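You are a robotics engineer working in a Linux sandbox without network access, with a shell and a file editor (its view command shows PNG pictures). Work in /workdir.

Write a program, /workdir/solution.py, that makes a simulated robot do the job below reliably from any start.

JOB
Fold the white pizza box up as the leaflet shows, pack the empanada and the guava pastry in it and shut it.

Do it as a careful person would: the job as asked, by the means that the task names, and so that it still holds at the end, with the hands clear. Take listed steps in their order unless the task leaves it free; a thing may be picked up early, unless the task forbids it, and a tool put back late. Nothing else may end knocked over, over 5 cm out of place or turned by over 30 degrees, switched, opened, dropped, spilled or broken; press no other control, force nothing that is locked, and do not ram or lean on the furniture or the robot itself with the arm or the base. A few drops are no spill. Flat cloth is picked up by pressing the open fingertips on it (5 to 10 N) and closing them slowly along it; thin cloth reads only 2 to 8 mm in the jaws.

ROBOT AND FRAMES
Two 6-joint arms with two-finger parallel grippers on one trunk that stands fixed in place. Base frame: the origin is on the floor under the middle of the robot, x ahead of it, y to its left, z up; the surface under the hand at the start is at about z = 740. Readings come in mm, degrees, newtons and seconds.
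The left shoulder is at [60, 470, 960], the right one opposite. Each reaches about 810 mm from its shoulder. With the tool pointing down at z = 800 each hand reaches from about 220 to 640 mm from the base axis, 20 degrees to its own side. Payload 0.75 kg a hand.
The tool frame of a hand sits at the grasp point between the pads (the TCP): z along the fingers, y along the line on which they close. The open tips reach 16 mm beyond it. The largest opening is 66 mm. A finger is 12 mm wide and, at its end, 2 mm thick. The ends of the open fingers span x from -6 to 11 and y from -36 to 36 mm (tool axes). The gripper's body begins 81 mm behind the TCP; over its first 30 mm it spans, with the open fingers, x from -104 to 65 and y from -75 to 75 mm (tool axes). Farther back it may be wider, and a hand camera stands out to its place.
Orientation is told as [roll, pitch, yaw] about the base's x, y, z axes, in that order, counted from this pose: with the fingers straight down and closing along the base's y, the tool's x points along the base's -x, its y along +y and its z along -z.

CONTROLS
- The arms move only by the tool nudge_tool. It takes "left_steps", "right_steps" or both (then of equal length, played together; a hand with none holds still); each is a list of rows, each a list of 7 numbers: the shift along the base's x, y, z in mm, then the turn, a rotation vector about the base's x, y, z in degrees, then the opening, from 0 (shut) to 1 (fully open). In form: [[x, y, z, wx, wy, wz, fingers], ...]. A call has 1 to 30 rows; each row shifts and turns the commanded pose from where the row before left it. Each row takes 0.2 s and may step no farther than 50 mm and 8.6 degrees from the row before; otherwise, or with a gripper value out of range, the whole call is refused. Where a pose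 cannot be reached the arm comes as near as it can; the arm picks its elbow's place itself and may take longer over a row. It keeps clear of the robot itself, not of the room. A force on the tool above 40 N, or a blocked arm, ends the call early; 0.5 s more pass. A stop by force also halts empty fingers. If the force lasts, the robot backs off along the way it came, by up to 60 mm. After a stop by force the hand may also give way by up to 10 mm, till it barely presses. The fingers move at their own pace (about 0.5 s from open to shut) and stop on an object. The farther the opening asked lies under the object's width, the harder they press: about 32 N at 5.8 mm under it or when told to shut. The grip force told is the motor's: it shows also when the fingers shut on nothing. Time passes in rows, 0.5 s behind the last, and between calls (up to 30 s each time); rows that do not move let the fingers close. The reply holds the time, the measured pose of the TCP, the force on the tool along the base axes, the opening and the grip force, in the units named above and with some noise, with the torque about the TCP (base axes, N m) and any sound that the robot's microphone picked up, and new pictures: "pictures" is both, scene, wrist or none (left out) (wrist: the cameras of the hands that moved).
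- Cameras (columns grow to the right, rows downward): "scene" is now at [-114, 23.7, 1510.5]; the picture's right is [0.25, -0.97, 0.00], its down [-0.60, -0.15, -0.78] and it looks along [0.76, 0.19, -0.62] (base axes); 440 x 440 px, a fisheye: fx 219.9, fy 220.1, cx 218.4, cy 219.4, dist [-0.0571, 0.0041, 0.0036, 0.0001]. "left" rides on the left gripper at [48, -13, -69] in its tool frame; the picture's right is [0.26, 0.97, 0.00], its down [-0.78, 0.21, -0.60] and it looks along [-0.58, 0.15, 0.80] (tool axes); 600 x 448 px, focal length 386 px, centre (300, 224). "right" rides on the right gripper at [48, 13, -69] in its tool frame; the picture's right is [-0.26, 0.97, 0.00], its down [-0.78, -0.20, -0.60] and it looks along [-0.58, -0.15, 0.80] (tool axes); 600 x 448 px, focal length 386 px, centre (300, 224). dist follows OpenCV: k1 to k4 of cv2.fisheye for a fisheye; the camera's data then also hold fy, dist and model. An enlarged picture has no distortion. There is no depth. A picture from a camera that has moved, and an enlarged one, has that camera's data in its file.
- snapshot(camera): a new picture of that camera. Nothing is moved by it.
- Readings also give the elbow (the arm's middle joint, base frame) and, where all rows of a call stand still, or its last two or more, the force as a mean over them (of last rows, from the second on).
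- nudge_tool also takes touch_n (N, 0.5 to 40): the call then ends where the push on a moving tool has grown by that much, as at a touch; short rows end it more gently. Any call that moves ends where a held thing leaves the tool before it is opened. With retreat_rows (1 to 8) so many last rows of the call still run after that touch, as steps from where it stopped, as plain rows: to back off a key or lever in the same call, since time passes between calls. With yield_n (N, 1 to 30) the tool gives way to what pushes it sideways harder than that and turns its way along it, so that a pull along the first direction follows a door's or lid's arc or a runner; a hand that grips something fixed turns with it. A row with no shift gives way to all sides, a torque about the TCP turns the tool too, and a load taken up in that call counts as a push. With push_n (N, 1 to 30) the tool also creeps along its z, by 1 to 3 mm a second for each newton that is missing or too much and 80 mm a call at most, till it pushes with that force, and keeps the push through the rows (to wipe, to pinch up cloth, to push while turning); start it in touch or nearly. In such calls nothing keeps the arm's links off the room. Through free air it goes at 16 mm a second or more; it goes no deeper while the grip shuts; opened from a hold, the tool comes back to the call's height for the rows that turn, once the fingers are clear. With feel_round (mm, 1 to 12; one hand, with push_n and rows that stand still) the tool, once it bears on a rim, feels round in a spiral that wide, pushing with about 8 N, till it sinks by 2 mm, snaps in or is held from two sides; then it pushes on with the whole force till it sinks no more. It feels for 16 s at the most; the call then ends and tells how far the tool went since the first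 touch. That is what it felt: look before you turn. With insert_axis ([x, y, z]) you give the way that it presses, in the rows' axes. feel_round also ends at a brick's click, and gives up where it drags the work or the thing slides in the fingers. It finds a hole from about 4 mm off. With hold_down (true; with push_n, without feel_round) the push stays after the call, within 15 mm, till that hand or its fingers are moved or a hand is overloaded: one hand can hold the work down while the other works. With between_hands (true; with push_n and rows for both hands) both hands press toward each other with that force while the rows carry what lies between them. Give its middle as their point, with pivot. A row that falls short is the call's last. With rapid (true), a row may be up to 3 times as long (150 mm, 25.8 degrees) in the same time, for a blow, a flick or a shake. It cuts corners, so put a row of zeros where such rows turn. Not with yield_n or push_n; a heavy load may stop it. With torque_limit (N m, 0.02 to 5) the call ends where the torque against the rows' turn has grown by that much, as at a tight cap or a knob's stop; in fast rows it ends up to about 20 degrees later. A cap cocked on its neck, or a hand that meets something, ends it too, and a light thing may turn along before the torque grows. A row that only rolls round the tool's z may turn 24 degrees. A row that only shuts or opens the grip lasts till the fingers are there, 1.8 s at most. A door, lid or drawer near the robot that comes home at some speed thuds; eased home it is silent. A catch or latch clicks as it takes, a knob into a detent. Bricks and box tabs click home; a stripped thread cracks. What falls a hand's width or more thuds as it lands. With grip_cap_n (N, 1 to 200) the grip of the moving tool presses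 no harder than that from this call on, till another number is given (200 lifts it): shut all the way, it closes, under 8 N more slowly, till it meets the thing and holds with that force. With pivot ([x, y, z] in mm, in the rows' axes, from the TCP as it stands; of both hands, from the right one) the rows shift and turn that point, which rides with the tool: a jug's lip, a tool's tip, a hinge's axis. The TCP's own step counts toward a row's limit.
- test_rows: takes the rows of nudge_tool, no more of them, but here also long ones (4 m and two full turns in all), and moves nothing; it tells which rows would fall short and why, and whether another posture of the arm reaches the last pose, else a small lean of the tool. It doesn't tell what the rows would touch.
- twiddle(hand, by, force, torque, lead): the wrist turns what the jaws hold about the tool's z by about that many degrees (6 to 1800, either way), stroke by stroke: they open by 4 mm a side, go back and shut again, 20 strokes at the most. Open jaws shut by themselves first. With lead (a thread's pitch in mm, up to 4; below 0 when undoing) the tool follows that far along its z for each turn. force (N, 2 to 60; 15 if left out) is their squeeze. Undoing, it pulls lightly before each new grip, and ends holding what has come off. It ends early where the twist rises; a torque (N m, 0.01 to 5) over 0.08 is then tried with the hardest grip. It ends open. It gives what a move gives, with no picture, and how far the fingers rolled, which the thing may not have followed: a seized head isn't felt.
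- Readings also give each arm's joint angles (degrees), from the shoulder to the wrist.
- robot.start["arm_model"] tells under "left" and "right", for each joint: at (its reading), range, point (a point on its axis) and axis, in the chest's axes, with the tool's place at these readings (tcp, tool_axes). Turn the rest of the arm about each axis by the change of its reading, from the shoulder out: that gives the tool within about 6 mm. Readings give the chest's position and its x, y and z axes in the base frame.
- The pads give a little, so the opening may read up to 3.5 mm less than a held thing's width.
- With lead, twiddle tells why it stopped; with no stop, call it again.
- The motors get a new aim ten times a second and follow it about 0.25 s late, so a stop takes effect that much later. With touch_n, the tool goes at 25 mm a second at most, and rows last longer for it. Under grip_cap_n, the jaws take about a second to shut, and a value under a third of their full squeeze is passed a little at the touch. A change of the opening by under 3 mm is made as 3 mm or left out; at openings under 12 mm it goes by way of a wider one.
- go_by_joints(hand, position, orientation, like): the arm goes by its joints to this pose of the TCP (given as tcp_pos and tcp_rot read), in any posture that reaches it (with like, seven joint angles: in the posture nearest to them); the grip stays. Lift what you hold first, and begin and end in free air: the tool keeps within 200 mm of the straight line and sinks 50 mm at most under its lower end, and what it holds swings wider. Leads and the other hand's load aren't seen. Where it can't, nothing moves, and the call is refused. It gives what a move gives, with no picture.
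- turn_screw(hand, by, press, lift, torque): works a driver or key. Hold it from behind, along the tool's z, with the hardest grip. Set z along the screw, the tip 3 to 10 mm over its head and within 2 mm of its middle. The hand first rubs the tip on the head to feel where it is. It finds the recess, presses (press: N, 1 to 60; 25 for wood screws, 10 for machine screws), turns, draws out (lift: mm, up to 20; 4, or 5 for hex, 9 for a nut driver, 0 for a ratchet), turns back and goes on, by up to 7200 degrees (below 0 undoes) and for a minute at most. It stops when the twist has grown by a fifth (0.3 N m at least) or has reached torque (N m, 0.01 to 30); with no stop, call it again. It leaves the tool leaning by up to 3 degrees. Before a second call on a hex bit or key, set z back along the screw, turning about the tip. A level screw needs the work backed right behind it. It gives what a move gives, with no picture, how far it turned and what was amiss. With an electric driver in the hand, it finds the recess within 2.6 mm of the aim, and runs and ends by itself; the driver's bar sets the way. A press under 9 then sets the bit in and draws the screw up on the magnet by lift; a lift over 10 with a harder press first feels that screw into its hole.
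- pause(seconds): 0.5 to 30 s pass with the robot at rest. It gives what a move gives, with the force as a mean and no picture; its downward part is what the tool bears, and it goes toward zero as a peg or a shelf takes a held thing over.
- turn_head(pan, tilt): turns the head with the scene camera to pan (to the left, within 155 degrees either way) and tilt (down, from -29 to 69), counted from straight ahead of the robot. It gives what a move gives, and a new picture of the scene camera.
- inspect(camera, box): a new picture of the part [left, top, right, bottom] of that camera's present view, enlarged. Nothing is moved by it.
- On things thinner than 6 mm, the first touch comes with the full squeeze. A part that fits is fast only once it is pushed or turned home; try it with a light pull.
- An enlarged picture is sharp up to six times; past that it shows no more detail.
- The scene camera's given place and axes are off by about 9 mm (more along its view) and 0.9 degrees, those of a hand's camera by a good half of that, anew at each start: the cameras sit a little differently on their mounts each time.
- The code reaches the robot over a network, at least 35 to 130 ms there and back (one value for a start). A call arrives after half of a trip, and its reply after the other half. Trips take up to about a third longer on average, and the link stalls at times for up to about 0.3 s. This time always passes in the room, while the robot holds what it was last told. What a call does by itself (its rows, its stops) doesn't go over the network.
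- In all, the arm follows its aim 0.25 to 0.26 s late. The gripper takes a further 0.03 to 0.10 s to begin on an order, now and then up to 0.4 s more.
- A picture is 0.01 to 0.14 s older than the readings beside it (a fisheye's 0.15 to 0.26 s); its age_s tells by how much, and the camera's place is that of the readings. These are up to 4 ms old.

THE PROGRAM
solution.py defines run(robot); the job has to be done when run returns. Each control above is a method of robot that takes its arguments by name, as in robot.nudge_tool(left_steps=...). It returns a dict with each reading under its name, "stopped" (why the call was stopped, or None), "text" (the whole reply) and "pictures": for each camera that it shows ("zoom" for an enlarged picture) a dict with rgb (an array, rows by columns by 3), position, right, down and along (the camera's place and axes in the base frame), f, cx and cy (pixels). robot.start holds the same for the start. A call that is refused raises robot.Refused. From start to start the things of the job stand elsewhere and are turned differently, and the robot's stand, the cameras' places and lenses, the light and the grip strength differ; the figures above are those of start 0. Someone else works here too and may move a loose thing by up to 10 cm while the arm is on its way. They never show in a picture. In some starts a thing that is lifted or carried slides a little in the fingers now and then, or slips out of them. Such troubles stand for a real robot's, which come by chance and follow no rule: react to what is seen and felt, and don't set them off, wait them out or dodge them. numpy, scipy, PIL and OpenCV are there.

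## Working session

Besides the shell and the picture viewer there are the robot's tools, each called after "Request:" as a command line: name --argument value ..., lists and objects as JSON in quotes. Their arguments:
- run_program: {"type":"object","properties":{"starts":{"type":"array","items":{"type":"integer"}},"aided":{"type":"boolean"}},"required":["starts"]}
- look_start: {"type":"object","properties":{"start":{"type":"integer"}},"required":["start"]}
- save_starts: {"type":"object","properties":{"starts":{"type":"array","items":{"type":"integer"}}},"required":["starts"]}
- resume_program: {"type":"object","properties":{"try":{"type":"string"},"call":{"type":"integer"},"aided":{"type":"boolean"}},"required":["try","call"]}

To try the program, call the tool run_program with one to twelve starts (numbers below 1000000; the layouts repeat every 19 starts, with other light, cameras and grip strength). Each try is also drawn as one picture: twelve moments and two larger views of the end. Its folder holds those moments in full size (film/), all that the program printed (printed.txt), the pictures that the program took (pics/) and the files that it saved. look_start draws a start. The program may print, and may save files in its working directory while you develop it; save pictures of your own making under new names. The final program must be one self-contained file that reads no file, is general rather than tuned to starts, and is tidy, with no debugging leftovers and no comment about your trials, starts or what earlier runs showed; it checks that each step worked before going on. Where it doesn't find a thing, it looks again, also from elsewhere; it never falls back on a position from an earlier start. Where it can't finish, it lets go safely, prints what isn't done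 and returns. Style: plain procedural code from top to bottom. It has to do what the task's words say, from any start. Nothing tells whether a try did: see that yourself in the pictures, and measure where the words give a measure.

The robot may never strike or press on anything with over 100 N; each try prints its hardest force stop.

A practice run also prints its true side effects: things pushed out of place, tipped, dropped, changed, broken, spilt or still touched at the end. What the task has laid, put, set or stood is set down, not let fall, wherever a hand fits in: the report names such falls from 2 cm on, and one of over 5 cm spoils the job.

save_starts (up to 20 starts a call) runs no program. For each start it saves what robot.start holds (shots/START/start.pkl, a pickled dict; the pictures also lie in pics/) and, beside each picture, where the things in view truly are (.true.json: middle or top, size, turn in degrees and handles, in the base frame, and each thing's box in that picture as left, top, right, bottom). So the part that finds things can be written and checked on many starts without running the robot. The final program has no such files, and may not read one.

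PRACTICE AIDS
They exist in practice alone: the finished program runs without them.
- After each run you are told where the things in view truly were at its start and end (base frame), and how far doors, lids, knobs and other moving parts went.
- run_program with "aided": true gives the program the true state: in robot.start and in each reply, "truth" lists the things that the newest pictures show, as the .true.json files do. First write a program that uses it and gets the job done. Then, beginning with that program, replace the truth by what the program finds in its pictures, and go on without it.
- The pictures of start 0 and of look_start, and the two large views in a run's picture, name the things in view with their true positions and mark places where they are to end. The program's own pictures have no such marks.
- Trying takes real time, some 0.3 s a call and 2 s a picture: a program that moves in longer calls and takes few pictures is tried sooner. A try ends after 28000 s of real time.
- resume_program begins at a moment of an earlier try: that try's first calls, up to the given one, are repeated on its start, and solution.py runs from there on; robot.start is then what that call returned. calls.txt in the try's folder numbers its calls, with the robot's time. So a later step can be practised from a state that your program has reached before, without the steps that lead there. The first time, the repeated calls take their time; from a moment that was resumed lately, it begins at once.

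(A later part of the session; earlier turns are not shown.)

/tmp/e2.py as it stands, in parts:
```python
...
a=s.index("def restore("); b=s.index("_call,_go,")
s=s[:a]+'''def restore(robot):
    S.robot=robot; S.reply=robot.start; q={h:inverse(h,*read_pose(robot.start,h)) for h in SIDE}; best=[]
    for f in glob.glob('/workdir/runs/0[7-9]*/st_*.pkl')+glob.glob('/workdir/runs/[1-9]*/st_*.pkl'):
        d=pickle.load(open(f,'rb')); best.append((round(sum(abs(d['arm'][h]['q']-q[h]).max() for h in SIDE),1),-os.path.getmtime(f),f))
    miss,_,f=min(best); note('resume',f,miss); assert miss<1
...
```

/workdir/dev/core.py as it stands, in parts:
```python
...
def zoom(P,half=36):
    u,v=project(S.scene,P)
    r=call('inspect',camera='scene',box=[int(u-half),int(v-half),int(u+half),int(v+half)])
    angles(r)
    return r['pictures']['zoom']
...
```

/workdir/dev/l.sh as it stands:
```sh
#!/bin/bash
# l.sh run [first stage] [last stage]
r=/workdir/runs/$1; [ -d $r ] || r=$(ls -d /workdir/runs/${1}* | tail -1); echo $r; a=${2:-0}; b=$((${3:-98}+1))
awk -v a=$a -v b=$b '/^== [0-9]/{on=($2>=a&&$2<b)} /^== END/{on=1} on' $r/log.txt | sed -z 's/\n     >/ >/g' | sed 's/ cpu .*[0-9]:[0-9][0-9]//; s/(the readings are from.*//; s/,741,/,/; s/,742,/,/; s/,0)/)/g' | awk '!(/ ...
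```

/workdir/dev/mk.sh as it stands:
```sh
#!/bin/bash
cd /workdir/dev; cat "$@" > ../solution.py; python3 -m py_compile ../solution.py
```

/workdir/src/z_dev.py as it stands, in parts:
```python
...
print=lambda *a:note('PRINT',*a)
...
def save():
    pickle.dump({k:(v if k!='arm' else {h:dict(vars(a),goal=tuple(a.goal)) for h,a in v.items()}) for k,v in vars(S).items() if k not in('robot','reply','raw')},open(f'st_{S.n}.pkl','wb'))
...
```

```bash
cd /workdir; python3 - <<'E'
from PIL import Image
ns=['071','074','082','083','086','093','105','116']
ims=[Image.open(f'runs/094_start102/pics/{n}_zoom.png') for n in ns]
print([i.size for i in ims])
W=Image.new('RGB',(4*480,2*400))
for k,i in enumerate(ims):
    i.thumbnail((480,400)); W.paste(i,((k%4)*480,(k//4)*400))
W.save('/tmp/a.png')
E
dev/l.sh 095_start102 3 3
```

```text
[(440, 440), (440, 440), (440, 440), (440, 440), (440, 440), (440, 440), (440, 440), (440, 440)]
/workdir/runs/095_start102
== 3 fold the near front ear call 80 t 178.60
81 pin:4 l -70,41,2 e -2,1,-1 F 4,0,20 w0/25 > LS=79
82 pin:5 l -70,41,2 e -2,1,-1 F -6,1,16 w0/26
   look look_again:2 err [-1.  -0.1  0.3] RBE=-0(-6) LFE=2(-14)
84 fold_front_e:6 r -120,-110,44 e 1,-0,-1 F 0,3,3 w0/25
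85 fold_front_e:7 r -53,-60,55 e 3,2,10 F -4,-25,2 w0/25 > LS=76 LFE=140
87 fold_front_e:9 r -58,-106,95 e 1,2,0 F 2,6,-5 w0/25 > LFE=83
88 fold_front_e:10 l -124,168,184 e -1,0,1 F 1,-1,-7 w0/25
88 fold_front_e:10 r 69,-557,178 e 0,1,-1 F 8,6,-2 w0/24
   seen [406.8 187.8 -15.3] LS=78 LBE=-14 LFE=84 RS=86
   look fold_front_e:10 err [-0.6  0.4  0.3] RBE=-1(-6)
== END call 341 t 741.70 05:04:57
```

View /tmp/a.png

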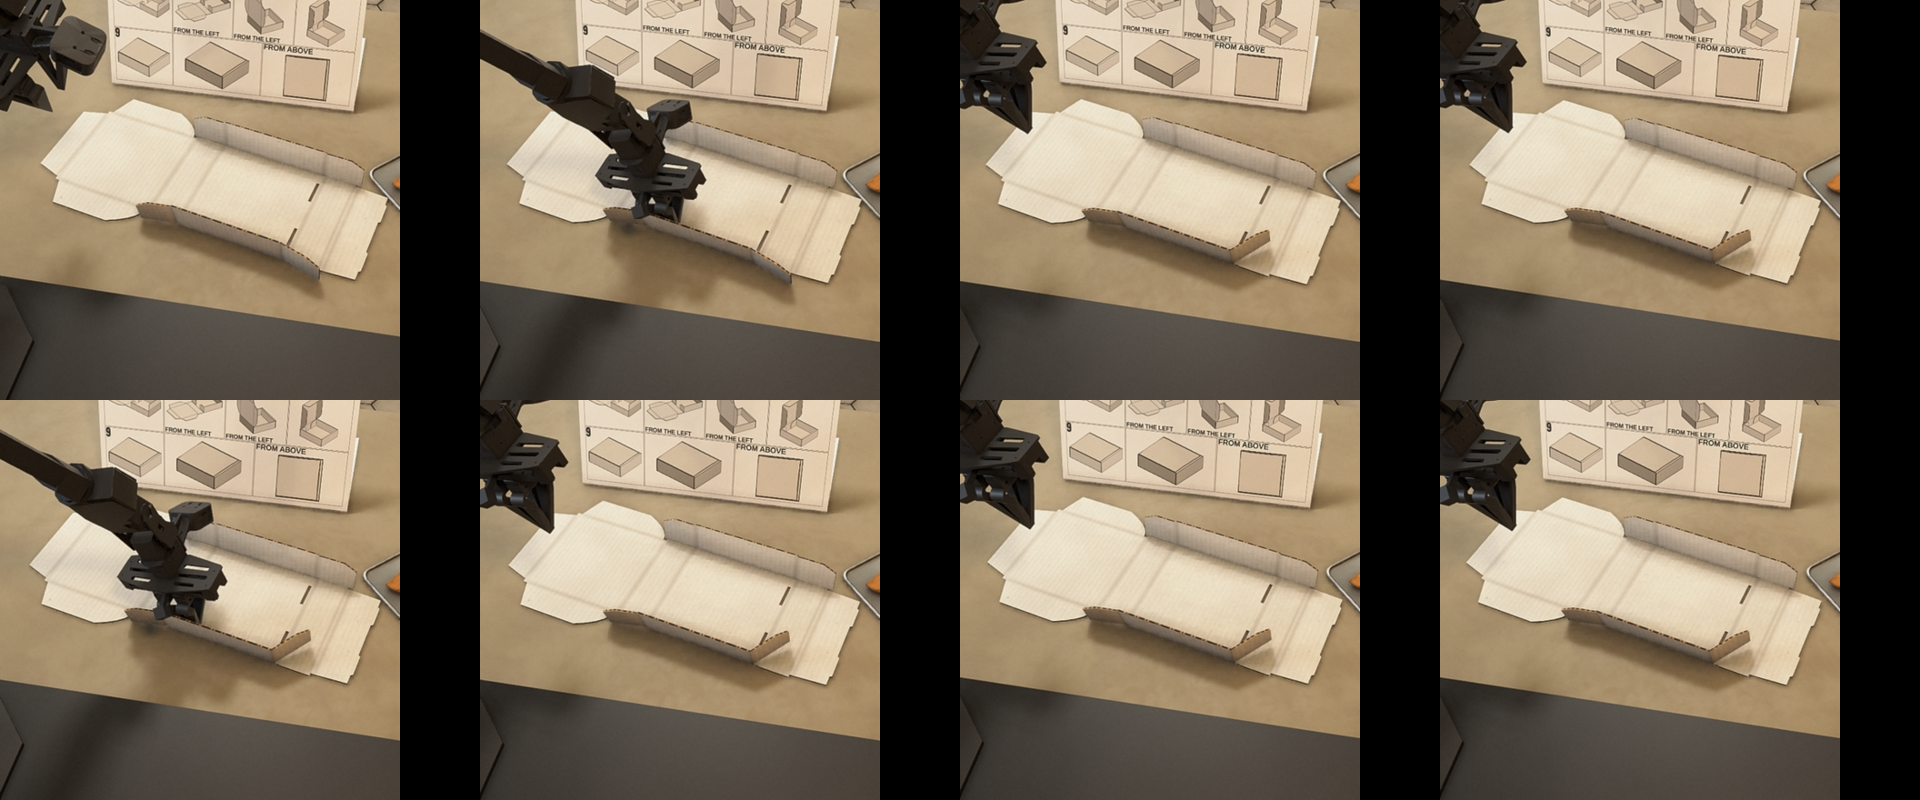

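```bash
cd /workdir/src; cat z_dev.py; cat mk.sh; cat ../runs/094_start104/printed.txt; tail -150 ../runs/094_start104/calls.txt | awk '{printf "%s:%s:%s ", $1,$2,substr($4,1,5)}'
```

```text
import pickle,sys,glob,time,traceback,os
np.set_printoptions(precision=1,suppress=True,linewidth=220,legacy='1.25')
DRY=None; SNAP=None
def note(*a):
    with open('log.txt','a') as f: f.write(' '.join('%.2f'%x if isinstance(x,(float,np.floating)) else str(x) for x in a).replace('array','')+'\n')
print=lambda *a:note('PRINT',*a)
SHORT={('wall',-1):('LS','left side'),('wall',1):('RS','right side'),('back ear',-1):('LBE','left back ear'),('back ear',1):('RBE','right back ear'),('front ear',-1):('LFE','left front ear'),('front ear',1):('RFE','right front ear'),'back':('BW','back wall'),'front':('FW','front wall'),'ridge':('WT','wall top'),'inner':('IW','inner wall'),'lid':('LID','lid'),'flap':('FLAP','lid flap'),('wing',-1):('LW','left lid wing'),('wing',1):('RW','right lid wing')}
def things(r): return {x['name']:x for x in r.get('truth') or []}
def angles(r):
    T=things(r); b=T.get('white pizza box'); new={k:T['white pizza box '+n]['now'] for k,(_,n) in SHORT.items() if 'white pizza box '+n in T}
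    out=[f"{SHORT[k][0]}={v:.0f}" for k,v in new.items() if abs(v-S.shown.get(k,0))>1.5]
    S.shown.update({k:v for k,v in new.items() if abs(v-S.shown.get(k,0))>1.5}); S.true.update(new)
    for k,n in(('box','white pizza box'),('emp','empanada'),('pas','guava pastry')):
        if n in T:
            v=(*map(int,T[n]['centre']),int(T[n]['yaw']),T[n]['tilt']); S.true[k]=v
            if abs(np.subtract(v,S.shown.get(k,(0,)*5))).max()>1: out.append(f'{k}={v}'.replace(' ','')); S.shown[k]=v
    if out: note('     >',*out)
def true_folds(t): return {k:(t['ridge']+t.get('inner',0))/2 if k=='ridge' else v for k,v in t.items() if k in PANELS and k!='inner'}
def true_place(T):
    P,Q=([[0,0]],[T['white pizza box']['centre'][:2]]) if 'white pizza box' in T else ([],[])
    for n,p in(('left side',(-81.5,0)),('right side',(81.5,0)),('front wall',(0,-86.3)),('back wall',(0,86.3))):
        if 'white pizza box '+n in T: P.append(p); Q.append(T['white pizza box '+n]['pivot'][:2])
    if len(P)<2: return None
    P,Q=np.array(P,float)@[1,1j],np.array(Q,float)@[1,1j]
    a=np.angle(((Q-Q.mean())*np.conj(P-P.mean())).sum()); c=Q.mean()-P.mean()*np.exp(1j*a)
    return np.array([c.real,c.imag,np.degrees(a)])
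def save():
    pickle.dump({k:(v if k!='arm' else {h:dict(vars(a),goal=tuple(a.goal)) for h,a in v.items()}) for k,v in vars(S).items() if k not in('robot','reply','raw')},open(f'st_{S.n}.pkl','wb'))
def restore(robot):
    S.robot=robot; S.reply=robot.start; q={h:inverse(h,*read_pose(robot.start,h)) for h in SIDE}; best=[]
    for f in glob.glob('/workdir/runs/0[7-9]*/st_*.pkl')+glob.glob('/workdir/runs/[1-9]*/st_*.pkl'):
        d=pickle.load(open(f,'rb')); best.append((round(sum(abs(d['arm'][h]['q']-q[h]).max() for h in SIDE),1),-os.path.getmtime(f),f))
    miss,_,f=min(best); note('resume',f,miss); assert miss<1
    S.view=S.home=(10,55); S.calibrated=True; S.rolled=pickle.load(open(f,'rb'))['fold']['front']>80
    for k,v in pickle.load(open(f,'rb')).items():
        setattr(S,k,{h:SimpleNamespace(**dict(a,goal=Goal(*a['goal']))) for h,a in v.items()} if k=='arm' else v)
_call,_go,_calibrate,_head_picture,_hand_picture=call,go,calibrate,head_picture,hand_picture
def call(name,**kw):
    S.n+=1; r=S.raw=_call(name,**kw)
    extra=[l for l in r.get('text','').split('\n') if l and not l.startswith(('stops so','left_','right_','t:','chest','head','left joints','right joints'))]
    if extra and name in('nudge_tool','go_by_joints','pause'): note('   text:',*[e[:230] for e in extra])
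    if name!='nudge_tool': angles(r)
    return r
def caller():
    f=sys._getframe(2)
    while f.f_code.co_name in('hurry','go','step_back','head_picture'): f=f.f_back
    return f'{f.f_code.co_name[:12]}:{f.f_lineno-f.f_code.co_firstlineno}'
def go(left=None,right=None,**kw):
    tag=caller(); S.tag=tag
    try: return _go(left,right,**kw)
    finally:
        for h,w in(('left',left),('right',right)):
            if w and hasattr(S,'box') and not DRY:
                g=S.arm[h].goal; t=tip(h); f=lambda x,k=0:','.join('%.*f'%(k,y) for y in x)
                if t[2]<260: note(S.n,tag,h[0],f(t),'e',f(t-S.axes.T@(g.p+g.R@g.point-on_box(0,0,0))),'F',f(S.axes.T@np.array(S.reply[h+'_wrist_force'])),'w%.0f/%.0f'%(S.reply[h+'_grip_width'],S.reply[h+'_finger_force']))
        if not DRY: angles(S.raw)
        if SNAP and tag.startswith(SNAP[0]):
            S.n+=1; p=_head_picture(around(S.box,*SNAP[1:])+[0,0,30]); S.n-=1; cv2.imwrite(f'snap_{S.n:03d}.png',p['rgb'][...,::-1])
def keep(kind,picture,**more):
    if not DRY: pickle.dump(dict({k:v for k,v in picture.items() if k not in('white','dark','rgb')},png=cv2.imencode('.png',picture['rgb'])[1],head=S.head,things=things(S.raw),bias=S.bias,box=getattr(S,'box',None),fold=dict(S.fold),true=dict(S.true),**more),open(f'{kind}_{S.n:03d}.pkl','wb'))
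def head_picture(points):
    p=_head_picture(points); S.last=None; keep('zoom',p,tag=caller(),expected=getattr(S,'expected',None)); return p
def hand_picture(hand,reply):
    p=_hand_picture(hand,reply); keep(hand,p,offset=S.arm[hand].offset,mount=S.arm[hand].mount); return p
def calibrate():
    ok=_calibrate(); t=true_place(things(S.raw))
    if t is not None: S.bias=S.box-t; note('bias',S.bias)
    return ok
_look=globals().get('look')
def look(expected={}):
    S.expected=dict(expected)
    if DRY: S.fold.update(expected); return
    if not S.calibrated: find_blank(); return
    if _look and not USE_TRUTH: _look(expected)
    else:
        S.fold.update(expected)
        head_picture(around(S.box,(-150,190),(-215,370)))
        t=true_place(things(S.raw))
        if t is not None: set_box(t+S.bias)
        S.fold.update(true_folds(S.true))
    t=true_place(things(S.raw))
    if expected or t is None: note('   seen',S.box,folds())
    if t is not None and S.bias is not None and not USE_TRUTH: note('   look',caller(),'err',S.box-S.bias-t,*[f'{SHORT[k][0]}={S.fold[k]:.0f}({v:.0f})' for k,v in true_folds(S.true).items() if abs(S.fold[k]-v)>5 and 'white pizza box '+SHORT[k][1] in things(S.raw)])
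def folds(): return ' '.join(f'{SHORT[k][0]}={v:.0f}' for k,v in S.fold.items() if k in SHORT and abs(v)>4)
def dev_run(robot,first=0,last=99,tries=2,snap=None):
    global SNAP; SNAP=snap
    try:
        if robot.start['t']>1 or DRY and first: restore(robot); first=S.stage if first is None else first
        else: first=first or 0; S.n=0; S.true={}; S.shown={}; S.bias=None; begin(robot)
        for S.stage,(what,step,*arguments) in list(enumerate(STEPS))[first:last+1]:
            save(); note('==',S.stage,what,'call',S.n,'t',S.reply.get('t'),'cpu',time.process_time(),time.strftime('%T'))
            for S.attempt in range(tries):
                try:
                    if S.attempt: note('RETRY',what)
                    if S.attempt and step is not get_ready: look(S.fold); slide(S.place,3)
                    if step(*arguments): break
                except Hitch as hitch: note('HITCH',what,S.tag,hitch); let_go()
            else: note('FAILED',what); return
        S.stage+=1; save(); note('== END call',S.n,'t',S.reply.get('t'),time.strftime('%T'))
    except Exception as e:
        note('CRASH',repr(e),[(f.name,f.lineno) for f in traceback.extract_tb(e.__traceback__)])
        if DRY: raise
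#!/bin/bash
# usage: mk.sh 'python lines for run()' [truth]
cd /workdir/src; (cat a_base.py b_model.py c_cam.py b_food.py; [ -f d_track.py ] && cat d_track.py; cat e_job.py z_dev.py; echo "USE_TRUTH=${2:-True}"; echo "def run(robot): $1") > ../solution.py; python3 -m py_compile ../solution.py
Could not yet pack the empanada: stopped in row 7 (right hand): the held thing left the tool; the commanded pose is now the measured one
Could not yet shut the lid.
Could not yet shut the lid: the flap does not go in
Could not yet shut the lid: the flap does not go in
Could not yet shut the lid: the flap does not go in
Not done: shut the lid
269:595.1:go_by 270:595.2:inspe 271:595.8:inspe 272:599.2:nudge 273:601.0:nudge 274:602.2:nudge 275:604.3:nudge 276:606.9:nudge 277:608.7:nudge 278:608.9:inspe 279:612.0:nudge 280:615.2:nudge 281:616.4:nudge 282:618.0:nudge 283:621.3:nudge 284:621.4:inspe 285:621.9:inspe 286:622.1:inspe 287:625.4:nudge 288:627.1:nudge 289:628.4:nudge 290:630.4:nudge 291:633.6:nudge 292:635.4:nudge 293:635.5:inspe 294:639.3:nudge 295:642.0:nudge 296:643.2:nudge 297:644.8:nudge 298:648.2:nudge 299:648.4:inspe 300:649.0:inspe 301:652.9:nudge 302:655.5:nudge 303:655.6:inspe 304:662.8:nudge 305:664.8:nudge 306:666.1:nudge 307:667.3:nudge 308:669.3:nudge 309:669.5:inspe 310:671.9:nudge 311:674.5:nudge 312:676.7:nudge 313:678.5:nudge 314:680.1:nudge 315:685.8:pause 316:687.2:nudge 317:690.2:nudge 318:693.9:pause 319:694.0:inspe 320:694.2:inspe 321:695.1:inspe 322:711.1:inspe 323:711.7:inspe 324:712.5:inspe 325:712.7:inspe 326:717.6:nudge 327:720.2:nudge 328:720.3:inspe 329:725.7:nudge 330:727.1:nudge 331:728.3:nudge 332:729.5:nudge 333:731.6:nudge 334:731.7:inspe 335:732.4:inspe 336:746.7:inspe 337:748.9:nudge 338:751.3:nudge 339:753.6:nudge 340:754.8:nudge 341:756.8:nudge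 342:758.1:nudge 343:760.1:nudge 344:761.5:nudge 345:762.9:nudge 346:764.3:nudge 347:766.6:nudge 348:767.5:go_by 349:768.9:nudge 350:770.4:nudge 351:773.0:nudge 352:773.9:go_by 353:774.0:inspe 354:774.8:inspe 355:789.8:inspe 356:790.6:inspe 357:790.8:inspe 358:795.5:nudge 359:798.1:nudge 360:798.2:inspe 361:803.7:nudge 362:805.4:nudge 363:806.4:nudge 364:807.6:nudge 365:809.7:nudge 366:809.8:inspe 367:812.3:nudge 368:814.5:nudge 369:816.7:nudge 370:818.1:nudge 371:820.4:nudge 372:821.6:nudge 373:823.7:nudge 374:824.9:nudge 375:826.3:nudge 376:827.7:nudge 377:830.2:nudge 378:831.0:go_by 379:832.5:nudge 380:833.9:nudge 381:836.5:nudge 382:837.4:go_by 383:837.5:inspe 384:838.2:inspe 385:838.4:inspe 386:843.1:nudge 387:845.6:nudge 388:845.7:inspe 389:851.2:nudge 390:852.6:nudge 391:853.6:nudge 392:854.8:nudge 393:856.9:nudge 394:857.0:inspe 395:859.3:nudge 396:861.4:nudge 397:863.7:nudge 398:864.9:nudge 399:866.9:nudge 400:868.2:nudge 401:870.2:nudge 402:871.6:nudge 403:873.1:nudge 404:874.5:nudge 405:877.0:nudge 406:877.9:go_by 407:879.3:nudge 408:880.7:nudge 409:883.1:nudge 410:884.0:go_by 411:885.4:nudge 412:886.8:nudge 413:888.1:nudge 414:888.9:go_by 415:890.3:nudge 416:891.8:nudge 417:893.0:nudge 418:893.9:go_by 
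```

```bash
cd /workdir; cat > dev/probe.py <<'E'
import numpy as np, cv2
from scipy.spatial.transform import Rotation
def run(robot):
    r=robot.start
    print(r['text'][:900])
    r=robot.snapshot(camera='scene')
    T={x['name']:x for x in r['truth']}
    b=T['white pizza box']; print('box',b['centre'],b['yaw'],b['tilt'])
    for n,x in T.items():
        if 'now' in x: print(n[16:],round(x['now']),end='; ')
    print()
    A=Rotation.from_euler('z',b['yaw'],degrees=True).as_matrix()
    for h in('left','right'):
        s=robot.start; R=Rotation.from_euler('xyz',s[h+'_tcp_rot'],degrees=True).as_matrix()@np.diag([-1.,1,-1])
        print(h,(A.T@(np.array(s[h+'_tcp_pos'])+R@[3.4,0,16]-[*b['centre'][:2],740])).round(),s[h+'_wrist_force'],s[h+'_grip_width'])
    p=r['pictures']['scene']; d=np.array([*b['centre'][:2],770.])-p['position']
    x,y,z=d@p['right'],d@p['down'],d@p['along']; th=np.arctan2(np.hypot(x,y),z); c=np.array([p['cx'],p['cy']])+p['f']*th*np.array([x,y])/np.hypot(x,y)
    robot.inspect(camera='scene',box=[int(c[0]-42),int(c[1]-42),int(c[0]+42),int(c[1]+42)])
    robot.snapshot(camera='right'); robot.snapshot(camera='left')
E
cp dev/probe.py solution.py
```

```text
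(no output)
```

Request:
resume_program --try "094_start102" --call 58 --aided true

```text
start 102: the program ran to its end; ended at 136 s after 4 calls; force stops 0; side effects: takeout is still touched; takeout left front ear is still touched; picture: runs/096_start102/film.png
truly, at the start (base frame, mm): white pizza box middle [339.0, 181.0, 741.0], turned -19.0 degrees; empanada middle [492.0, -68.0, 755.0], turned 139.0 degrees; white pizza box inside top [339.0, 183.0, 743.0], turned -19.0 degrees; guava pastry middle [418.0, -136.0, 755.0], turned 129.0 degrees; white pizza box back wall middle [375.0, 286.0, 741.0], turned to -0.0 degrees (shut 90.0, open 0.0); white pizza box inner wall middle [285.0, 25.0, 741.0], turned to 0.0 degrees (shut 90.0, open 0.0); small baking sheet middle [455.0, -102.0, 744.0], turned 133.0 degrees; white pizza box right front ear middle [402.0, 41.0, 741.0], turned to -0.0 degrees (shut 90.0, open 0.0); white pizza box wall top middle [294.0, 51.0, 741.0], turned to -0.0 degrees (shut 90.0, open 0.0); white pizza box right back ear middle [474.0, 251.0, 741.0], turned to 0.0 degrees (shut 90.0, open 0.0); white pizza box left back ear middle [275.0, 320.0, 741.0], turned to 0.0 degrees (shut 90.0, open 0.0); white pizza box lid middle [409.0, 386.0, 741.0], turned to 0.0 degrees (shut 90.0, open 0.0); white pizza box front wall middle [303.0, 77.0, 741.0], turned to -0.0 degrees (shut 90.0, open 0.0); white pizza box right side middle [439.0, 147.0, 741.0], turned to 0.0 degrees (shut 90.0, open 0.0); white pizza box left side middle [239.0, 216.0, 741.0], turned to 0.0 degrees (shut 90.0, open 0.0); white pizza box right lid wing middle [501.0, 357.0, 741.0], turned to 0.0 degrees (shut 90.0, open 0.0)
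truly, at the end (base frame, mm): white pizza box middle [409.0, 188.0, 741.0], turned -12.0 degrees; white pizza box inside top [409.0, 190.0, 743.0], turned -12.0 degrees; guava pastry middle [418.0, -136.0, 755.0], turned 128.0 degrees; white pizza box left front ear middle [329.0, 141.0, 770.0], turned to 133.5 degrees (shut 90.0, open 0.0); white pizza box left side middle [323.0, 207.0, 765.0], turned to 74.1 degrees (shut 90.0, open 0.0); white pizza box left back ear middle [341.0, 315.0, 763.0], turned to -11.6 degrees (shut 90.0, open 0.0); white pizza box back wall middle [433.0, 296.0, 741.0], turned to 0.2 degrees (shut 90.0, open 0.0); white pizza box front wall middle [385.0, 80.0, 742.0], turned to 0.4 degrees (shut 90.0, open 0.0); white pizza box wall top middle [379.0, 53.0, 742.0], turned to 0.4 degrees (shut 90.0, open 0.0); white pizza box inner wall middle [374.0, 27.0, 742.0], turned to 0.0 degrees (shut 90.0, open 0.0); white pizza box right front ear middle [468.0, 60.0, 765.0], turned to -0.3 degrees (shut 90.0, open 0.0); white pizza box right side middle [492.0, 170.0, 765.0], turned to 82.2 degrees (shut 90.0, open 0.0); white pizza box right back ear middle [515.0, 278.0, 765.0], turned to -0.3 degrees (shut 90.0, open 0.0); white pizza box left lid wing middle [362.0, 423.0, 742.0], turned to 0.2 degrees (shut 90.0, open 0.0); white pizza box lid middle [455.0, 400.0, 742.0], turned to -0.1 degrees (shut 90.0, open 0.0); white pizza box right lid wing middle [549.0, 382.0, 742.0], turned to 0.3 degrees (shut 90.0, open 0.0)
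truly, parts that move: white pizza box back wall turns from 90 (shut) to 0 (open) degrees: -0 at the start, -0 to 0.2 on the way, 0.2 at the end; white pizza box inner wall turns from 90 (shut) to 0 (open) degrees: 0 at the start, 0 to 0 on the way, 0 at the end; white pizza box right front ear turns from 90 (shut) to 0 (open) degrees: -0 at the start, -11.3 to 0.1 on the way, -0.3 at the end; white pizza box wall top turns from 90 (shut) to 0 (open) degrees: -0 at the start, -0 to 0.8 on the way, 0.4 at the end; white pizza box right back ear turns from 90 (shut) to 0 (open) degrees: 0 at the start, -11.3 to 0.1 on the way, -0.3 at the end; white pizza box left back ear turns from 90 (shut) to 0 (open) degrees: 0 at the start, -27.5 to 0.2 on the way, -11.6 at the end; white pizza box lid turns from 90 (shut) to 0 (open) degrees: 0 at the start, -0.1 to 0.1 on the way, -0.1 at the end; white pizza box front wall turns from 90 (shut) to 0 (open) degrees: -0 at the start, -0.1 to 0.8 on the way, 0.4 at the end
t: 135.7
left_tcp_pos: [358.5, 250.3, 760.6]
left_tcp_rot: [-17.1, -4.1, -10.0]
left_wrist_force: [-0.8, 1.0, 17.8]
left_mean force: [-0.9, 0.63, 17.19]
left_ft_torque: [-0.07, -0.03, 0.06]
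left_grip_width: 0.0
left_finger_force: 24.9
left_joint angles: [28.4, 24.8, 0.0, 123.9, 35.5, 26.3, -13.7]
left_elbow: [217.8, 384.0, 1207.1]
right_tcp_pos: [349.9, 138.2, 801.0]
right_tcp_rot: [22.5, -0.8, -12.7]
right_wrist_force: [-5.8, -14.1, -2.7]
right_mean force: [-6.21, -14.24, -1.51]
right_ft_torque: [0.28, -0.08, 0.0]
right_grip_width: 0.0
right_finger_force: 25.0
right_joint angles: [63.1, 68.1, 0.0, 27.8, 5.4, 62.1, 74.0]
right_elbow: [195.9, -201.9, 1016.1]
right joints allow a turn about the tool's z of: [100.0, -250.0]
chest position: [-0.2, -0.2, 959.9]
chest axes: [[1.0, 0.0, 0.0002], [0.0, 1.0, 0.0001], [-0.0002, -0.0001, 1.0]]
head pan, tilt: [10.1, 55.0]
box [409.0, 188.0, 741.0] -12.0 0
left side 74; back wall 0; front wall 0; wall top 0; inner wall 0; right front ear 0; right side 82; right back ear 0; left lid wing 0; lid 0; right lid wing 0; 
left [-64.  46.   5.] [-0.8, 1.0, 17.8] 0.0
right [-51. -55.  46.] [-5.8, -14.1, -2.7] 0.0
```

Request:
resume_program --try "094_start102" --call 59 --aided true

```text
start 102: the program ran to its end; ended at 144 s after 4 calls; force stops 0; side effects: takeout is still touched; picture: runs/097_start102/film.png
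truly, at the start (base frame, mm): white pizza box middle [339.0, 181.0, 741.0], turned -19.0 degrees; empanada middle [492.0, -68.0, 755.0], turned 139.0 degrees; white pizza box inside top [339.0, 183.0, 743.0], turned -19.0 degrees; guava pastry middle [418.0, -136.0, 755.0], turned 129.0 degrees; white pizza box back wall middle [375.0, 286.0, 741.0], turned to -0.0 degrees (shut 90.0, open 0.0); white pizza box inner wall middle [285.0, 25.0, 741.0], turned to 0.0 degrees (shut 90.0, open 0.0); small baking sheet middle [455.0, -102.0, 744.0], turned 133.0 degrees; white pizza box right front ear middle [402.0, 41.0, 741.0], turned to -0.0 degrees (shut 90.0, open 0.0); white pizza box wall top middle [294.0, 51.0, 741.0], turned to -0.0 degrees (shut 90.0, open 0.0); white pizza box right back ear middle [474.0, 251.0, 741.0], turned to 0.0 degrees (shut 90.0, open 0.0); white pizza box left back ear middle [275.0, 320.0, 741.0], turned to 0.0 degrees (shut 90.0, open 0.0); white pizza box lid middle [409.0, 386.0, 741.0], turned to 0.0 degrees (shut 90.0, open 0.0); white pizza box front wall middle [303.0, 77.0, 741.0], turned to -0.0 degrees (shut 90.0, open 0.0); white pizza box right side middle [439.0, 147.0, 741.0], turned to 0.0 degrees (shut 90.0, open 0.0); white pizza box left side middle [239.0, 216.0, 741.0], turned to 0.0 degrees (shut 90.0, open 0.0); white pizza box right lid wing middle [501.0, 357.0, 741.0], turned to 0.0 degrees (shut 90.0, open 0.0)
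truly, at the end (base frame, mm): white pizza box middle [409.0, 188.0, 741.0], turned -12.0 degrees; white pizza box inside top [409.0, 190.0, 743.0], turned -12.0 degrees; guava pastry middle [418.0, -136.0, 755.0], turned 128.0 degrees; white pizza box left front ear middle [331.0, 114.0, 772.0], turned to 77.8 degrees (shut 90.0, open 0.0); white pizza box left side middle [323.0, 207.0, 765.0], turned to 74.1 degrees (shut 90.0, open 0.0); white pizza box left back ear middle [341.0, 315.0, 763.0], turned to -11.6 degrees (shut 90.0, open 0.0); white pizza box back wall middle [433.0, 296.0, 741.0], turned to 0.2 degrees (shut 90.0, open 0.0); white pizza box front wall middle [385.0, 80.0, 742.0], turned to 0.4 degrees (shut 90.0, open 0.0); white pizza box wall top middle [379.0, 53.0, 742.0], turned to 0.4 degrees (shut 90.0, open 0.0); white pizza box inner wall middle [374.0, 27.0, 742.0], turned to 0.0 degrees (shut 90.0, open 0.0); white pizza box right front ear middle [468.0, 60.0, 765.0], turned to -0.3 degrees (shut 90.0, open 0.0); white pizza box right side middle [492.0, 170.0, 765.0], turned to 82.2 degrees (shut 90.0, open 0.0); white pizza box right back ear middle [515.0, 278.0, 765.0], turned to -0.3 degrees (shut 90.0, open 0.0); white pizza box left lid wing middle [362.0, 423.0, 742.0], turned to 0.2 degrees (shut 90.0, open 0.0); white pizza box lid middle [455.0, 400.0, 742.0], turned to -0.1 degrees (shut 90.0, open 0.0); white pizza box right lid wing middle [549.0, 382.0, 742.0], turned to 0.3 degrees (shut 90.0, open 0.0)
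truly, parts that move: white pizza box back wall turns from 90 (shut) to 0 (open) degrees: -0 at the start, -0 to 0.2 on the way, 0.2 at the end; white pizza box inner wall turns from 90 (shut) to 0 (open) degrees: 0 at the start, 0 to 0 on the way, 0 at the end; white pizza box right front ear turns from 90 (shut) to 0 (open) degrees: -0 at the start, -0.3 to -0 on the way, -0.3 at the end; white pizza box wall top turns from 90 (shut) to 0 (open) degrees: -0 at the start, -0 to 0.4 on the way, 0.4 at the end; white pizza box right back ear turns from 90 (shut) to 0 (open) degrees: 0 at the start, -0.3 to 0 on the way, -0.3 at the end; white pizza box left back ear turns from 90 (shut) to 0 (open) degrees: 0 at the start, -11.6 to 0 on the way, -11.6 at the end; white pizza box lid turns from 90 (shut) to 0 (open) degrees: 0 at the start, -0.1 to 0 on the way, -0.1 at the end; white pizza box front wall turns from 90 (shut) to 0 (open) degrees: -0 at the start, -0 to 0.4 on the way, 0.4 at the end
t: 143.2
left_tcp_pos: [358.5, 250.2, 760.6]
left_tcp_rot: [-17.1, -4.1, -10.0]
left_wrist_force: [-0.3, 0.8, 18.0]
left_mean force: [-0.51, 0.82, 16.97]
left_ft_torque: [-0.07, 0.04, 0.03]
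left_grip_width: 0.0
left_finger_force: 24.9
left_joint angles: [28.4, 24.8, 0.0, 123.9, 35.5, 26.3, -13.7]
left_elbow: [217.8, 384.0, 1207.1]
right_tcp_pos: [349.3, 139.8, 803.9]
right_tcp_rot: [22.8, -0.8, -12.6]
right_wrist_force: [-1.9, -5.3, -2.1]
right_mean force: [-3.44, -8.5, -1.78]
right_ft_torque: [0.14, -0.06, 0.02]
right_grip_width: 0.0
right_finger_force: 25.0
right_joint angles: [63.2, 68.1, 0.0, 27.4, 5.4, 62.2, 74.0]
right_elbow: [194.9, -201.9, 1017.1]
chest position: [-0.2, -0.2, 959.9]
chest axes: [[1.0, 0.0, 0.0002], [0.0, 1.0, 0.0001], [-0.0002, -0.0001, 1.0]]
head pan, tilt: [10.1, 55.0]
box [409.0, 188.0, 741.0] -12.0 0
left front ear 78; left side 74; left back ear -12; back wall 0; front wall 0; wall top 0; inner wall 0; right side 82; left lid wing 0; lid 0; lid flap 0; 
left [-64.  46.   5.] [-0.3, 0.8, 18.0] 0.0
right [-52. -53.  49.] [-1.9, -5.3, -2.1] 0.0
```

```bash
cd /workdir; grep -h "fold_front_e:7" runs/09[0-5]*/log.txt runs/08[5-9]*/log.txt | awk '{print $4,$6,$8}' | paste - - | head -50
```

```text
-57,-62,43 -1,-0,-2 -8,-14,2	51,-65,43 -2,1,-2 -9,-15,3
-55,-63,42 1,-1,-3 -6,-15,2	52,-65,42 -1,1,-3 -9,-14,3
-55,-64,43 1,-2,-2 -8,-17,3	52,-67,42 -1,-1,-3 -10,-18,4
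-55,-64,41 1,-2,-4 -7,-17,2	52,-67,41 -1,-1,-4 -9,-16,4
-54,-63,43 2,-1,-2 -8,-17,3	53,-67,42 -0,-1,-3 -10,-17,3
-56,-64,43 -0,-2,-2 -9,-16,2	52,-67,42 -2,-1,-3 -10,-16,3
-55,-62,43 1,-0,-2 -7,-17,2	52,-66,45 -1,0,-0 -10,-17,3
-53,-60,55 3,2,10 -4,-25,2	53,-67,42 -0,-1,-3 -13,-22,4
-55,-63,42 1,-1,-3 -5,-15,1	52,-66,41 -1,0,-4 -9,-15,3
```

```bash
cd /workdir; ls runs/094_start104/pics | grep png | tail -32 | tr '\n' ' '; python3 - <<'E'
from PIL import Image
import glob
fs=sorted(glob.glob('runs/094_start104/pics/*zoom.png'))[-24:]
W=Image.new('RGB',(6*330,4*330))
from PIL import ImageDraw
for k,f in enumerate(fs):
    i=Image.open(f); i.thumbnail((330,330)); ImageDraw.Draw(i).text((3,3),f[-12:-9],fill='red'); W.paste(i,((k%6)*330,(k//6)*330))
W.save('/tmp/a.png')
E
```

```text
329_zoom.png 330_zoom.png 331_right.png 333_right.png 337_zoom.png 344_zoom.png 345_zoom.png 348_zoom.png 354_zoom.png 365_zoom.png 366_zoom.png 367_zoom.png 368_zoom.png 370_zoom.png 371_zoom.png 372_zoom.png 375_zoom.png 381_zoom.png 382_zoom.png 383_zoom.png 401_zoom.png 402_zoom.png 403_zoom.png 405_zoom.png 406_zoom.png 409_zoom.png 415_zoom.png 433_zoom.png 434_zoom.png 435_zoom.png 438_zoom.png 444_zoom.png 
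```

View /tmp/a.png

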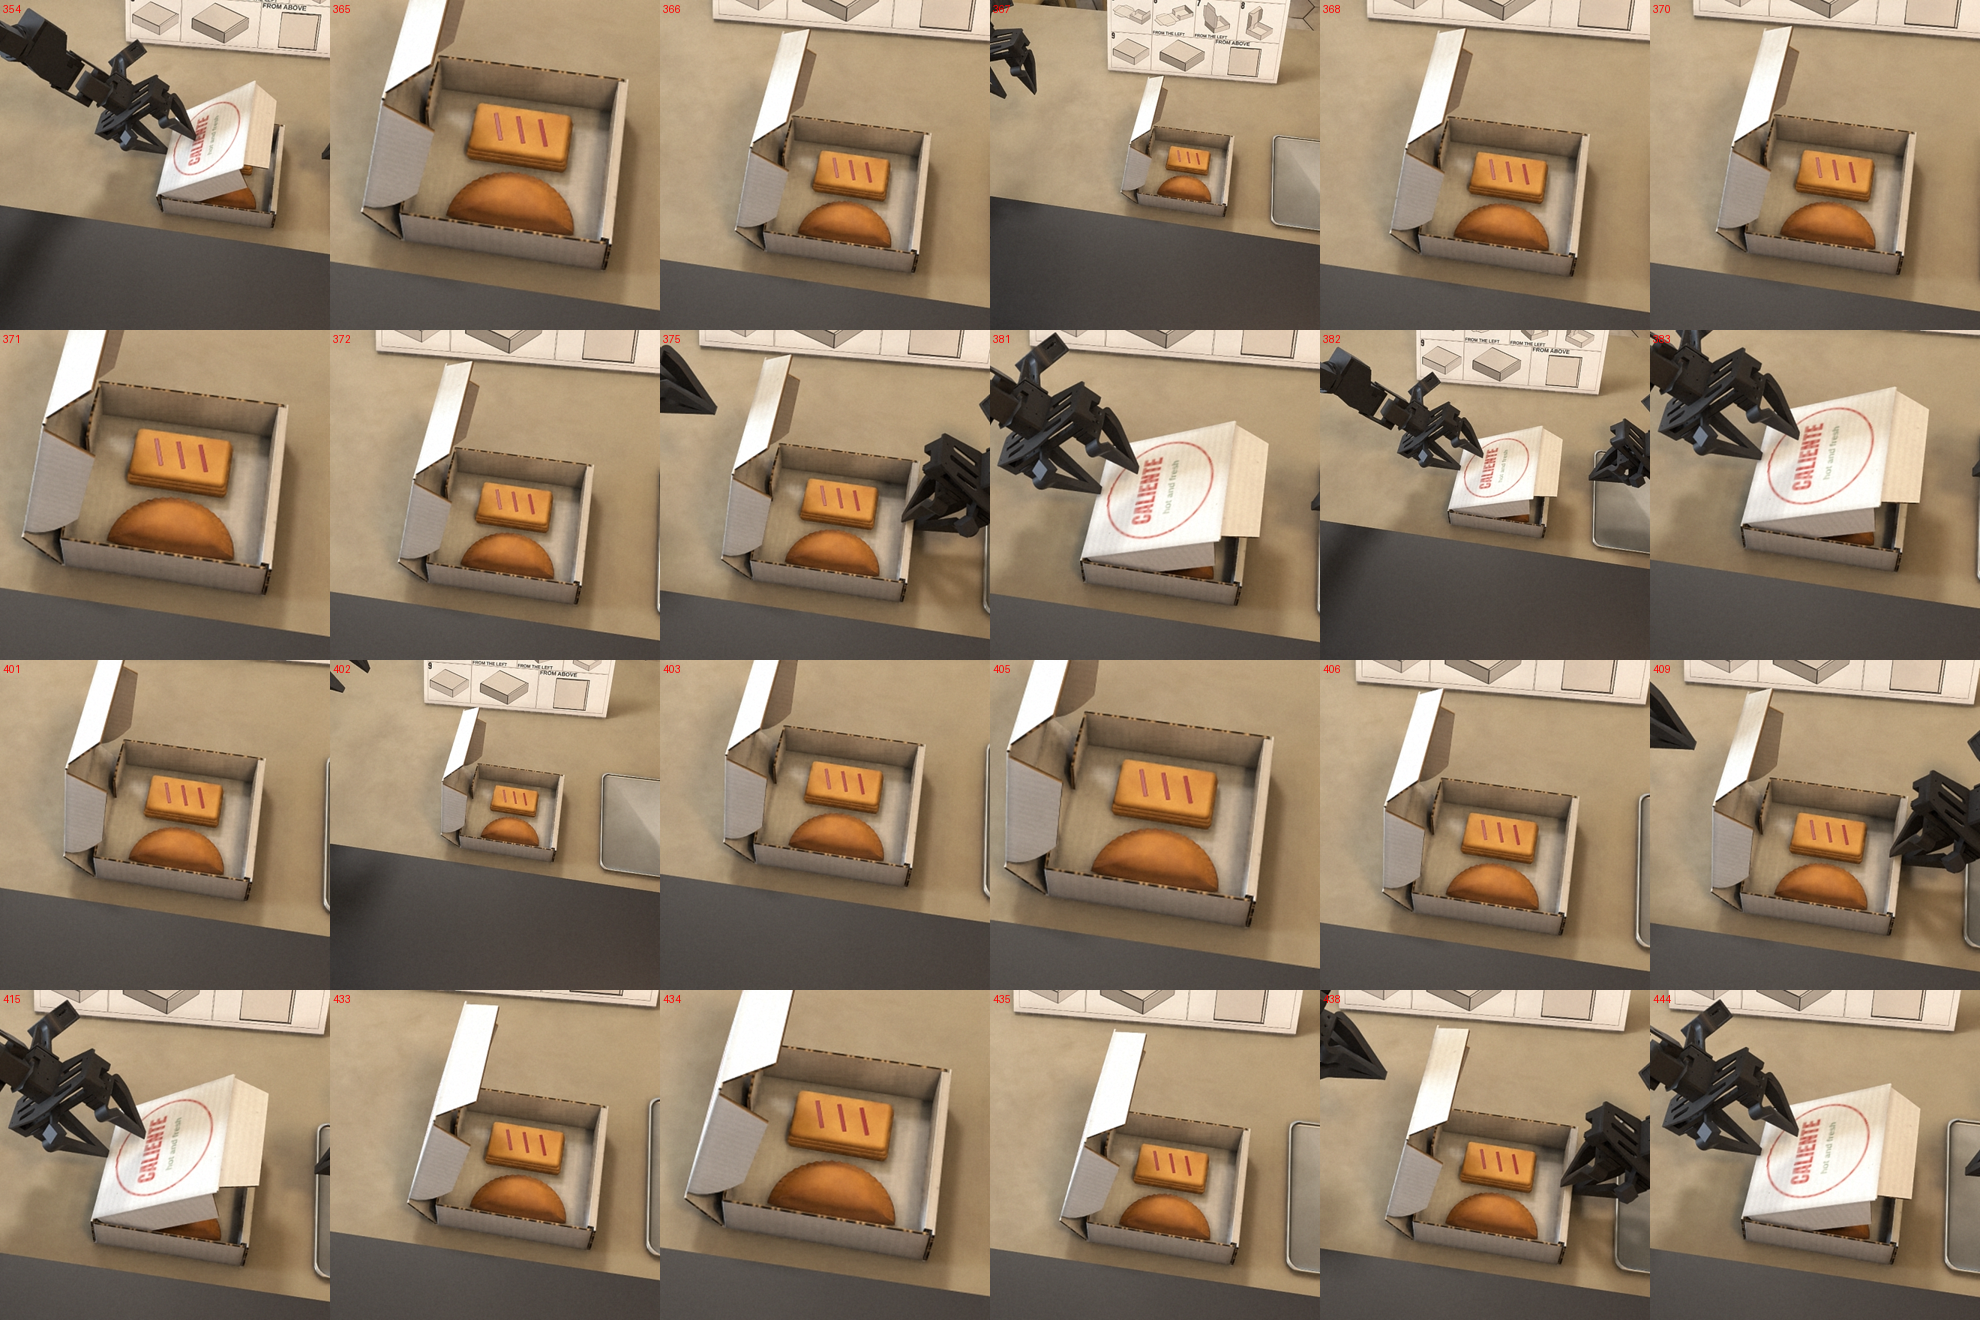

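```bash
cd /workdir; cat > dev/probe.py <<'E'
import numpy as np, cv2
from scipy.spatial.transform import Rotation
def run(robot):
    r=robot.snapshot(camera='scene')
    T={x['name']:x for x in r['truth']}
    b=T['white pizza box']; print('box',b['centre'],b['yaw'],b['tilt'])
    A=Rotation.from_euler('z',b['yaw'],degrees=True).as_matrix()
    for h in('left','right'):
        s=robot.start; R=Rotation.from_euler('xyz',s[h+'_tcp_rot'],degrees=True).as_matrix()@np.diag([-1.,1,-1])
        print(h,[(A.T@(np.array(s[h+'_tcp_pos'])+R@[3.4,k*s[h+'_grip_width']/2,16]-[*b['centre'][:2],740])).round() for k in(-1,1)],s[h+'_wrist_force'],s[h+'_grip_width'])
    p=r['pictures']['scene']; d=np.array([*b['centre'][:2],770.])-p['position']
    x,y,z=d@p['right'],d@p['down'],d@p['along']; th=np.arctan2(np.hypot(x,y),z); c=np.array([p['cx'],p['cy']])+p['f']*th*np.array([x,y])/np.hypot(x,y)
    robot.inspect(camera='scene',box=[int(c[0]-42),int(c[1]-42),int(c[0]+42),int(c[1]+42)])
    robot.snapshot(camera='right'); robot.snapshot(camera='left')
E
cp dev/probe.py solution.py; grep -h -A1 "shut_lid:2[6-9]\|shut_lid:3" runs/095_start10[24]/log.txt | grep -v "^--" | cut -c1-150
```

```text
   look shut_lid:26 err [1.1 4.6 0.2] BW=93(87) LID=50(56)
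331 shut_lid:28 r 0,-74,158 e 0,-1,1 F -8,-8,-0 w0/25
     > box=(331,66,741,1,0) emp=(365,66,754,92,0) pas=(299,66,754,91,0)
332 shut_lid:29 l -1,37,76 e -1,-2,1 F 0,4,-6 w66/0
332 shut_lid:29 r -0,-66,105 e -0,2,3 F 1,1,5 w0/25
     > RBE=89 BW=83 LID=65 FLAP=103 box=(331,62,741,1,0) emp=(365,62,754,92,0) pas=(299,63,754,91,0)
333 shut_lid:31 l 0,24,60 e 0,-4,1 F -4,6,6 w66/0
333 shut_lid:31 r -0,-77,58 e -0,-1,-1 F 1,-1,2 w0/25
     > BW=86 LID=83 FLAP=110
334 shut_lid:35 l -1,27,55 e -1,-1,-2 F 2,-2,4 w66/0
334 shut_lid:35 r 0,-124,103 e 0,1,3 F 8,8,-7 w0/25
     > LID=87 FLAP=91 box=(330,64,741,1,0) emp=(364,64,754,93,0) pas=(298,65,754,91,0)
335 shut_lid:36 l -2,27,47 e -2,1,-5 F -6,7,11 w66/0
     > RBE=91 BW=89 LID=94 FLAP=86 box=(330,66,741,1,0)
337 shut_lid:38 l -0,24,66 e -0,-1,1 F -0,-3,-6 w66/0
     > RBE=90
338 shut_lid:39 l 22,263,195 e 1,-1,0 F 7,-2,-3 w66/0
338 shut_lid:39 r -18,-446,157 e 2,1,3 F 10,4,-2 w0/25
   score 0.17
   look shut_lid:26 err [0.7 0.3 0.5]
297 shut_lid:28 r -1,-73,155 e -1,0,-1 F -7,-7,1 w0/26
298 shut_lid:29 l -4,39,73 e -4,0,-2 F -1,3,-6 w66/0
298 shut_lid:29 r -1,-67,101 e -1,1,-1 F 1,1,5 w0/25
     > RBE=91 BW=84 LID=66 FLAP=97 box=(333,66,741,1,0) emp=(300,66,754,-90,0) pas=(365,68,754,-89,0)
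299 shut_lid:31 l -3,29,53 e -3,0,-6 F -5,7,5 w66/0
299 shut_lid:31 r -2,-76,56 e -2,0,-2 F 1,2,2 w0/26
     > RBE=89 BW=87 LID=87 FLAP=90 box=(332,69,741,1,0) emp=(299,69,754,-90,0) pas=(364,71,754,-89,0)
300 shut_lid:35 l -4,30,51 e -4,3,-7 F 0,1,6 w66/0
300 shut_lid:35 r -1,-125,99 e -1,0,-1 F 7,7,-5 w0/26
     > LID=89
301 shut_lid:36 l -4,28,45 e -4,3,-6 F -8,7,13 w66/0
     > RBE=92 BW=90 LID=93 FLAP=88
303 shut_lid:38 l -2,28,63 e -2,2,-2 F -1,1,-7 w66/0
304 shut_lid:39 l 14,270,191 e -1,2,-3 F 9,-1,-2 w66/0
304 shut_lid:39 r -21,-443,154 e -1,1,-0 F 7,3,-1 w0/26
   score 0.22
```

Request:
resume_program --try "094_start104" --call 311 --aided true

```text
start 104: the program ran to its end; ended at 675 s after 4 calls; force stops 0; side effects: takeout lid is still touched; takeout flap is still touched; picture: runs/098_start104/film.png
truly, at the start (base frame, mm): white pizza box middle [366.0, 150.0, 741.0], turned -13.0 degrees; empanada middle [306.0, -184.0, 755.0], turned -84.0 degrees; white pizza box inside top [367.0, 152.0, 743.0], turned -13.0 degrees; guava pastry middle [406.0, -183.0, 755.0], turned -94.0 degrees; small baking sheet middle [356.0, -184.0, 744.0], turned -90.0 degrees; white pizza box inner wall middle [330.0, -11.0, 741.0], turned to 0.0 degrees (shut 90.0, open 0.0); white pizza box wall top middle [336.0, 16.0, 741.0], turned to -0.0 degrees (shut 90.0, open 0.0); white pizza box front wall middle [342.0, 42.0, 741.0], turned to -0.0 degrees (shut 90.0, open 0.0); white pizza box right front ear middle [444.0, 17.0, 741.0], turned to -0.0 degrees (shut 90.0, open 0.0); white pizza box left side middle [263.0, 174.0, 741.0], turned to 0.0 degrees (shut 90.0, open 0.0); white pizza box left front ear middle [239.0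, 64.0, 741.0], turned to -0.0 degrees (shut 90.0, open 0.0); white pizza box right side middle [469.0, 127.0, 741.0], turned to 0.0 degrees (shut 90.0, open 0.0); white pizza box back wall middle [391.0, 258.0, 741.0], turned to -0.0 degrees (shut 90.0, open 0.0); white pizza box left back ear middle [288.0, 281.0, 741.0], turned to 0.0 degrees (shut 90.0, open 0.0); white pizza box right back ear middle [494.0, 235.0, 741.0], turned to 0.0 degrees (shut 90.0, open 0.0); white pizza box lid middle [414.0, 361.0, 741.0], turned to 0.0 degrees (shut 90.0, open 0.0)
truly, at the end (base frame, mm): white pizza box middle [332.0, 64.0, 741.0], turned 0.0 degrees; empanada middle [299.0, 61.0, 754.0], turned -90.0 degrees; white pizza box inside top [332.0, 66.0, 743.0], turned 0.0 degrees; guava pastry middle [363.0, 65.0, 754.0], turned -91.0 degrees; white pizza box lid flap middle [332.0, 15.0, 872.0], turned to 87.8 degrees (shut 90.0, open 0.0); white pizza box back wall middle [332.0, 154.0, 765.0], turned to 82.1 degrees (shut 90.0, open 0.0); white pizza box lid middle [332.0, 92.0, 838.0], turned to 60.9 degrees (shut 90.0, open 0.0); white pizza box wall top middle [332.0, -19.0, 790.0], turned to 80.4 degrees (shut 90.0, open 0.0); white pizza box left back ear middle [277.0, 148.0, 766.0], turned to 88.9 degrees (shut 90.0, open 0.0); white pizza box inner wall middle [332.0, -15.0, 767.0], turned to 98.7 degrees (shut 90.0, open 0.0); white pizza box front wall middle [332.0, -23.0, 766.0], turned to 89.5 degrees (shut 90.0, open 0.0); white pizza box right lid wing middle [409.0, 79.0, 825.0], turned to 89.7 degrees (shut 90.0, open 0.0); white pizza box left front ear middle [279.0, -19.0, 766.0], turned to 89.7 degrees (shut 90.0, open 0.0); white pizza box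 left lid wing middle [254.0, 79.0, 825.0], turned to 87.8 degrees (shut 90.0, open 0.0); white pizza box right side middle [414.0, 64.0, 766.0], turned to 88.7 degrees (shut 90.0, open 0.0); white pizza box left side middle [250.0, 64.0, 766.0], turned to 88.7 degrees (shut 90.0, open 0.0)
truly, parts that move: white pizza box inner wall turns from 90 (shut) to 0 (open) degrees: 0 at the start, 0 to 110.9 on the way, 98.7 at the end; white pizza box wall top turns from 90 (shut) to 0 (open) degrees: -0 at the start, -0.4 to 97.6 on the way, 80.4 at the end; white pizza box front wall turns from 90 (shut) to 0 (open) degrees: -0 at the start, -0.9 to 90.5 on the way, 89.5 at the end; white pizza box right front ear turns from 90 (shut) to 0 (open) degrees: -0 at the start, -10.7 to 139.1 on the way, 89.6 at the end; white pizza box left side turns from 90 (shut) to 0 (open) degrees: 0 at the start, 0 to 146.6 on the way, 88.7 at the end; white pizza box left front ear turns from 90 (shut) to 0 (open) degrees: -0 at the start, -27.9 to 143.8 on the way, 89.7 at the end; white pizza box right side turns from 90 (shut) to 0 (open) degrees: 0 at the start, 0 to 139.7 on the way, 88.7 at the end; white pizza box back wall turns from 90 (shut) to 0 (open) degrees: -0 at the start, -0.7 to 90.5 on the way, 82.1 at the end
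box [332.0, 64.0, 741.0] 0.0 0
left [array([ 6., 52., 85.]), array([  7., 100.,  40.])] [-0.4, 3.1, -3.9] 66.0
right [array([  1., -57., 105.]), array([  1., -57., 105.])] [0.5, 1.8, 4.0] 0.0
```

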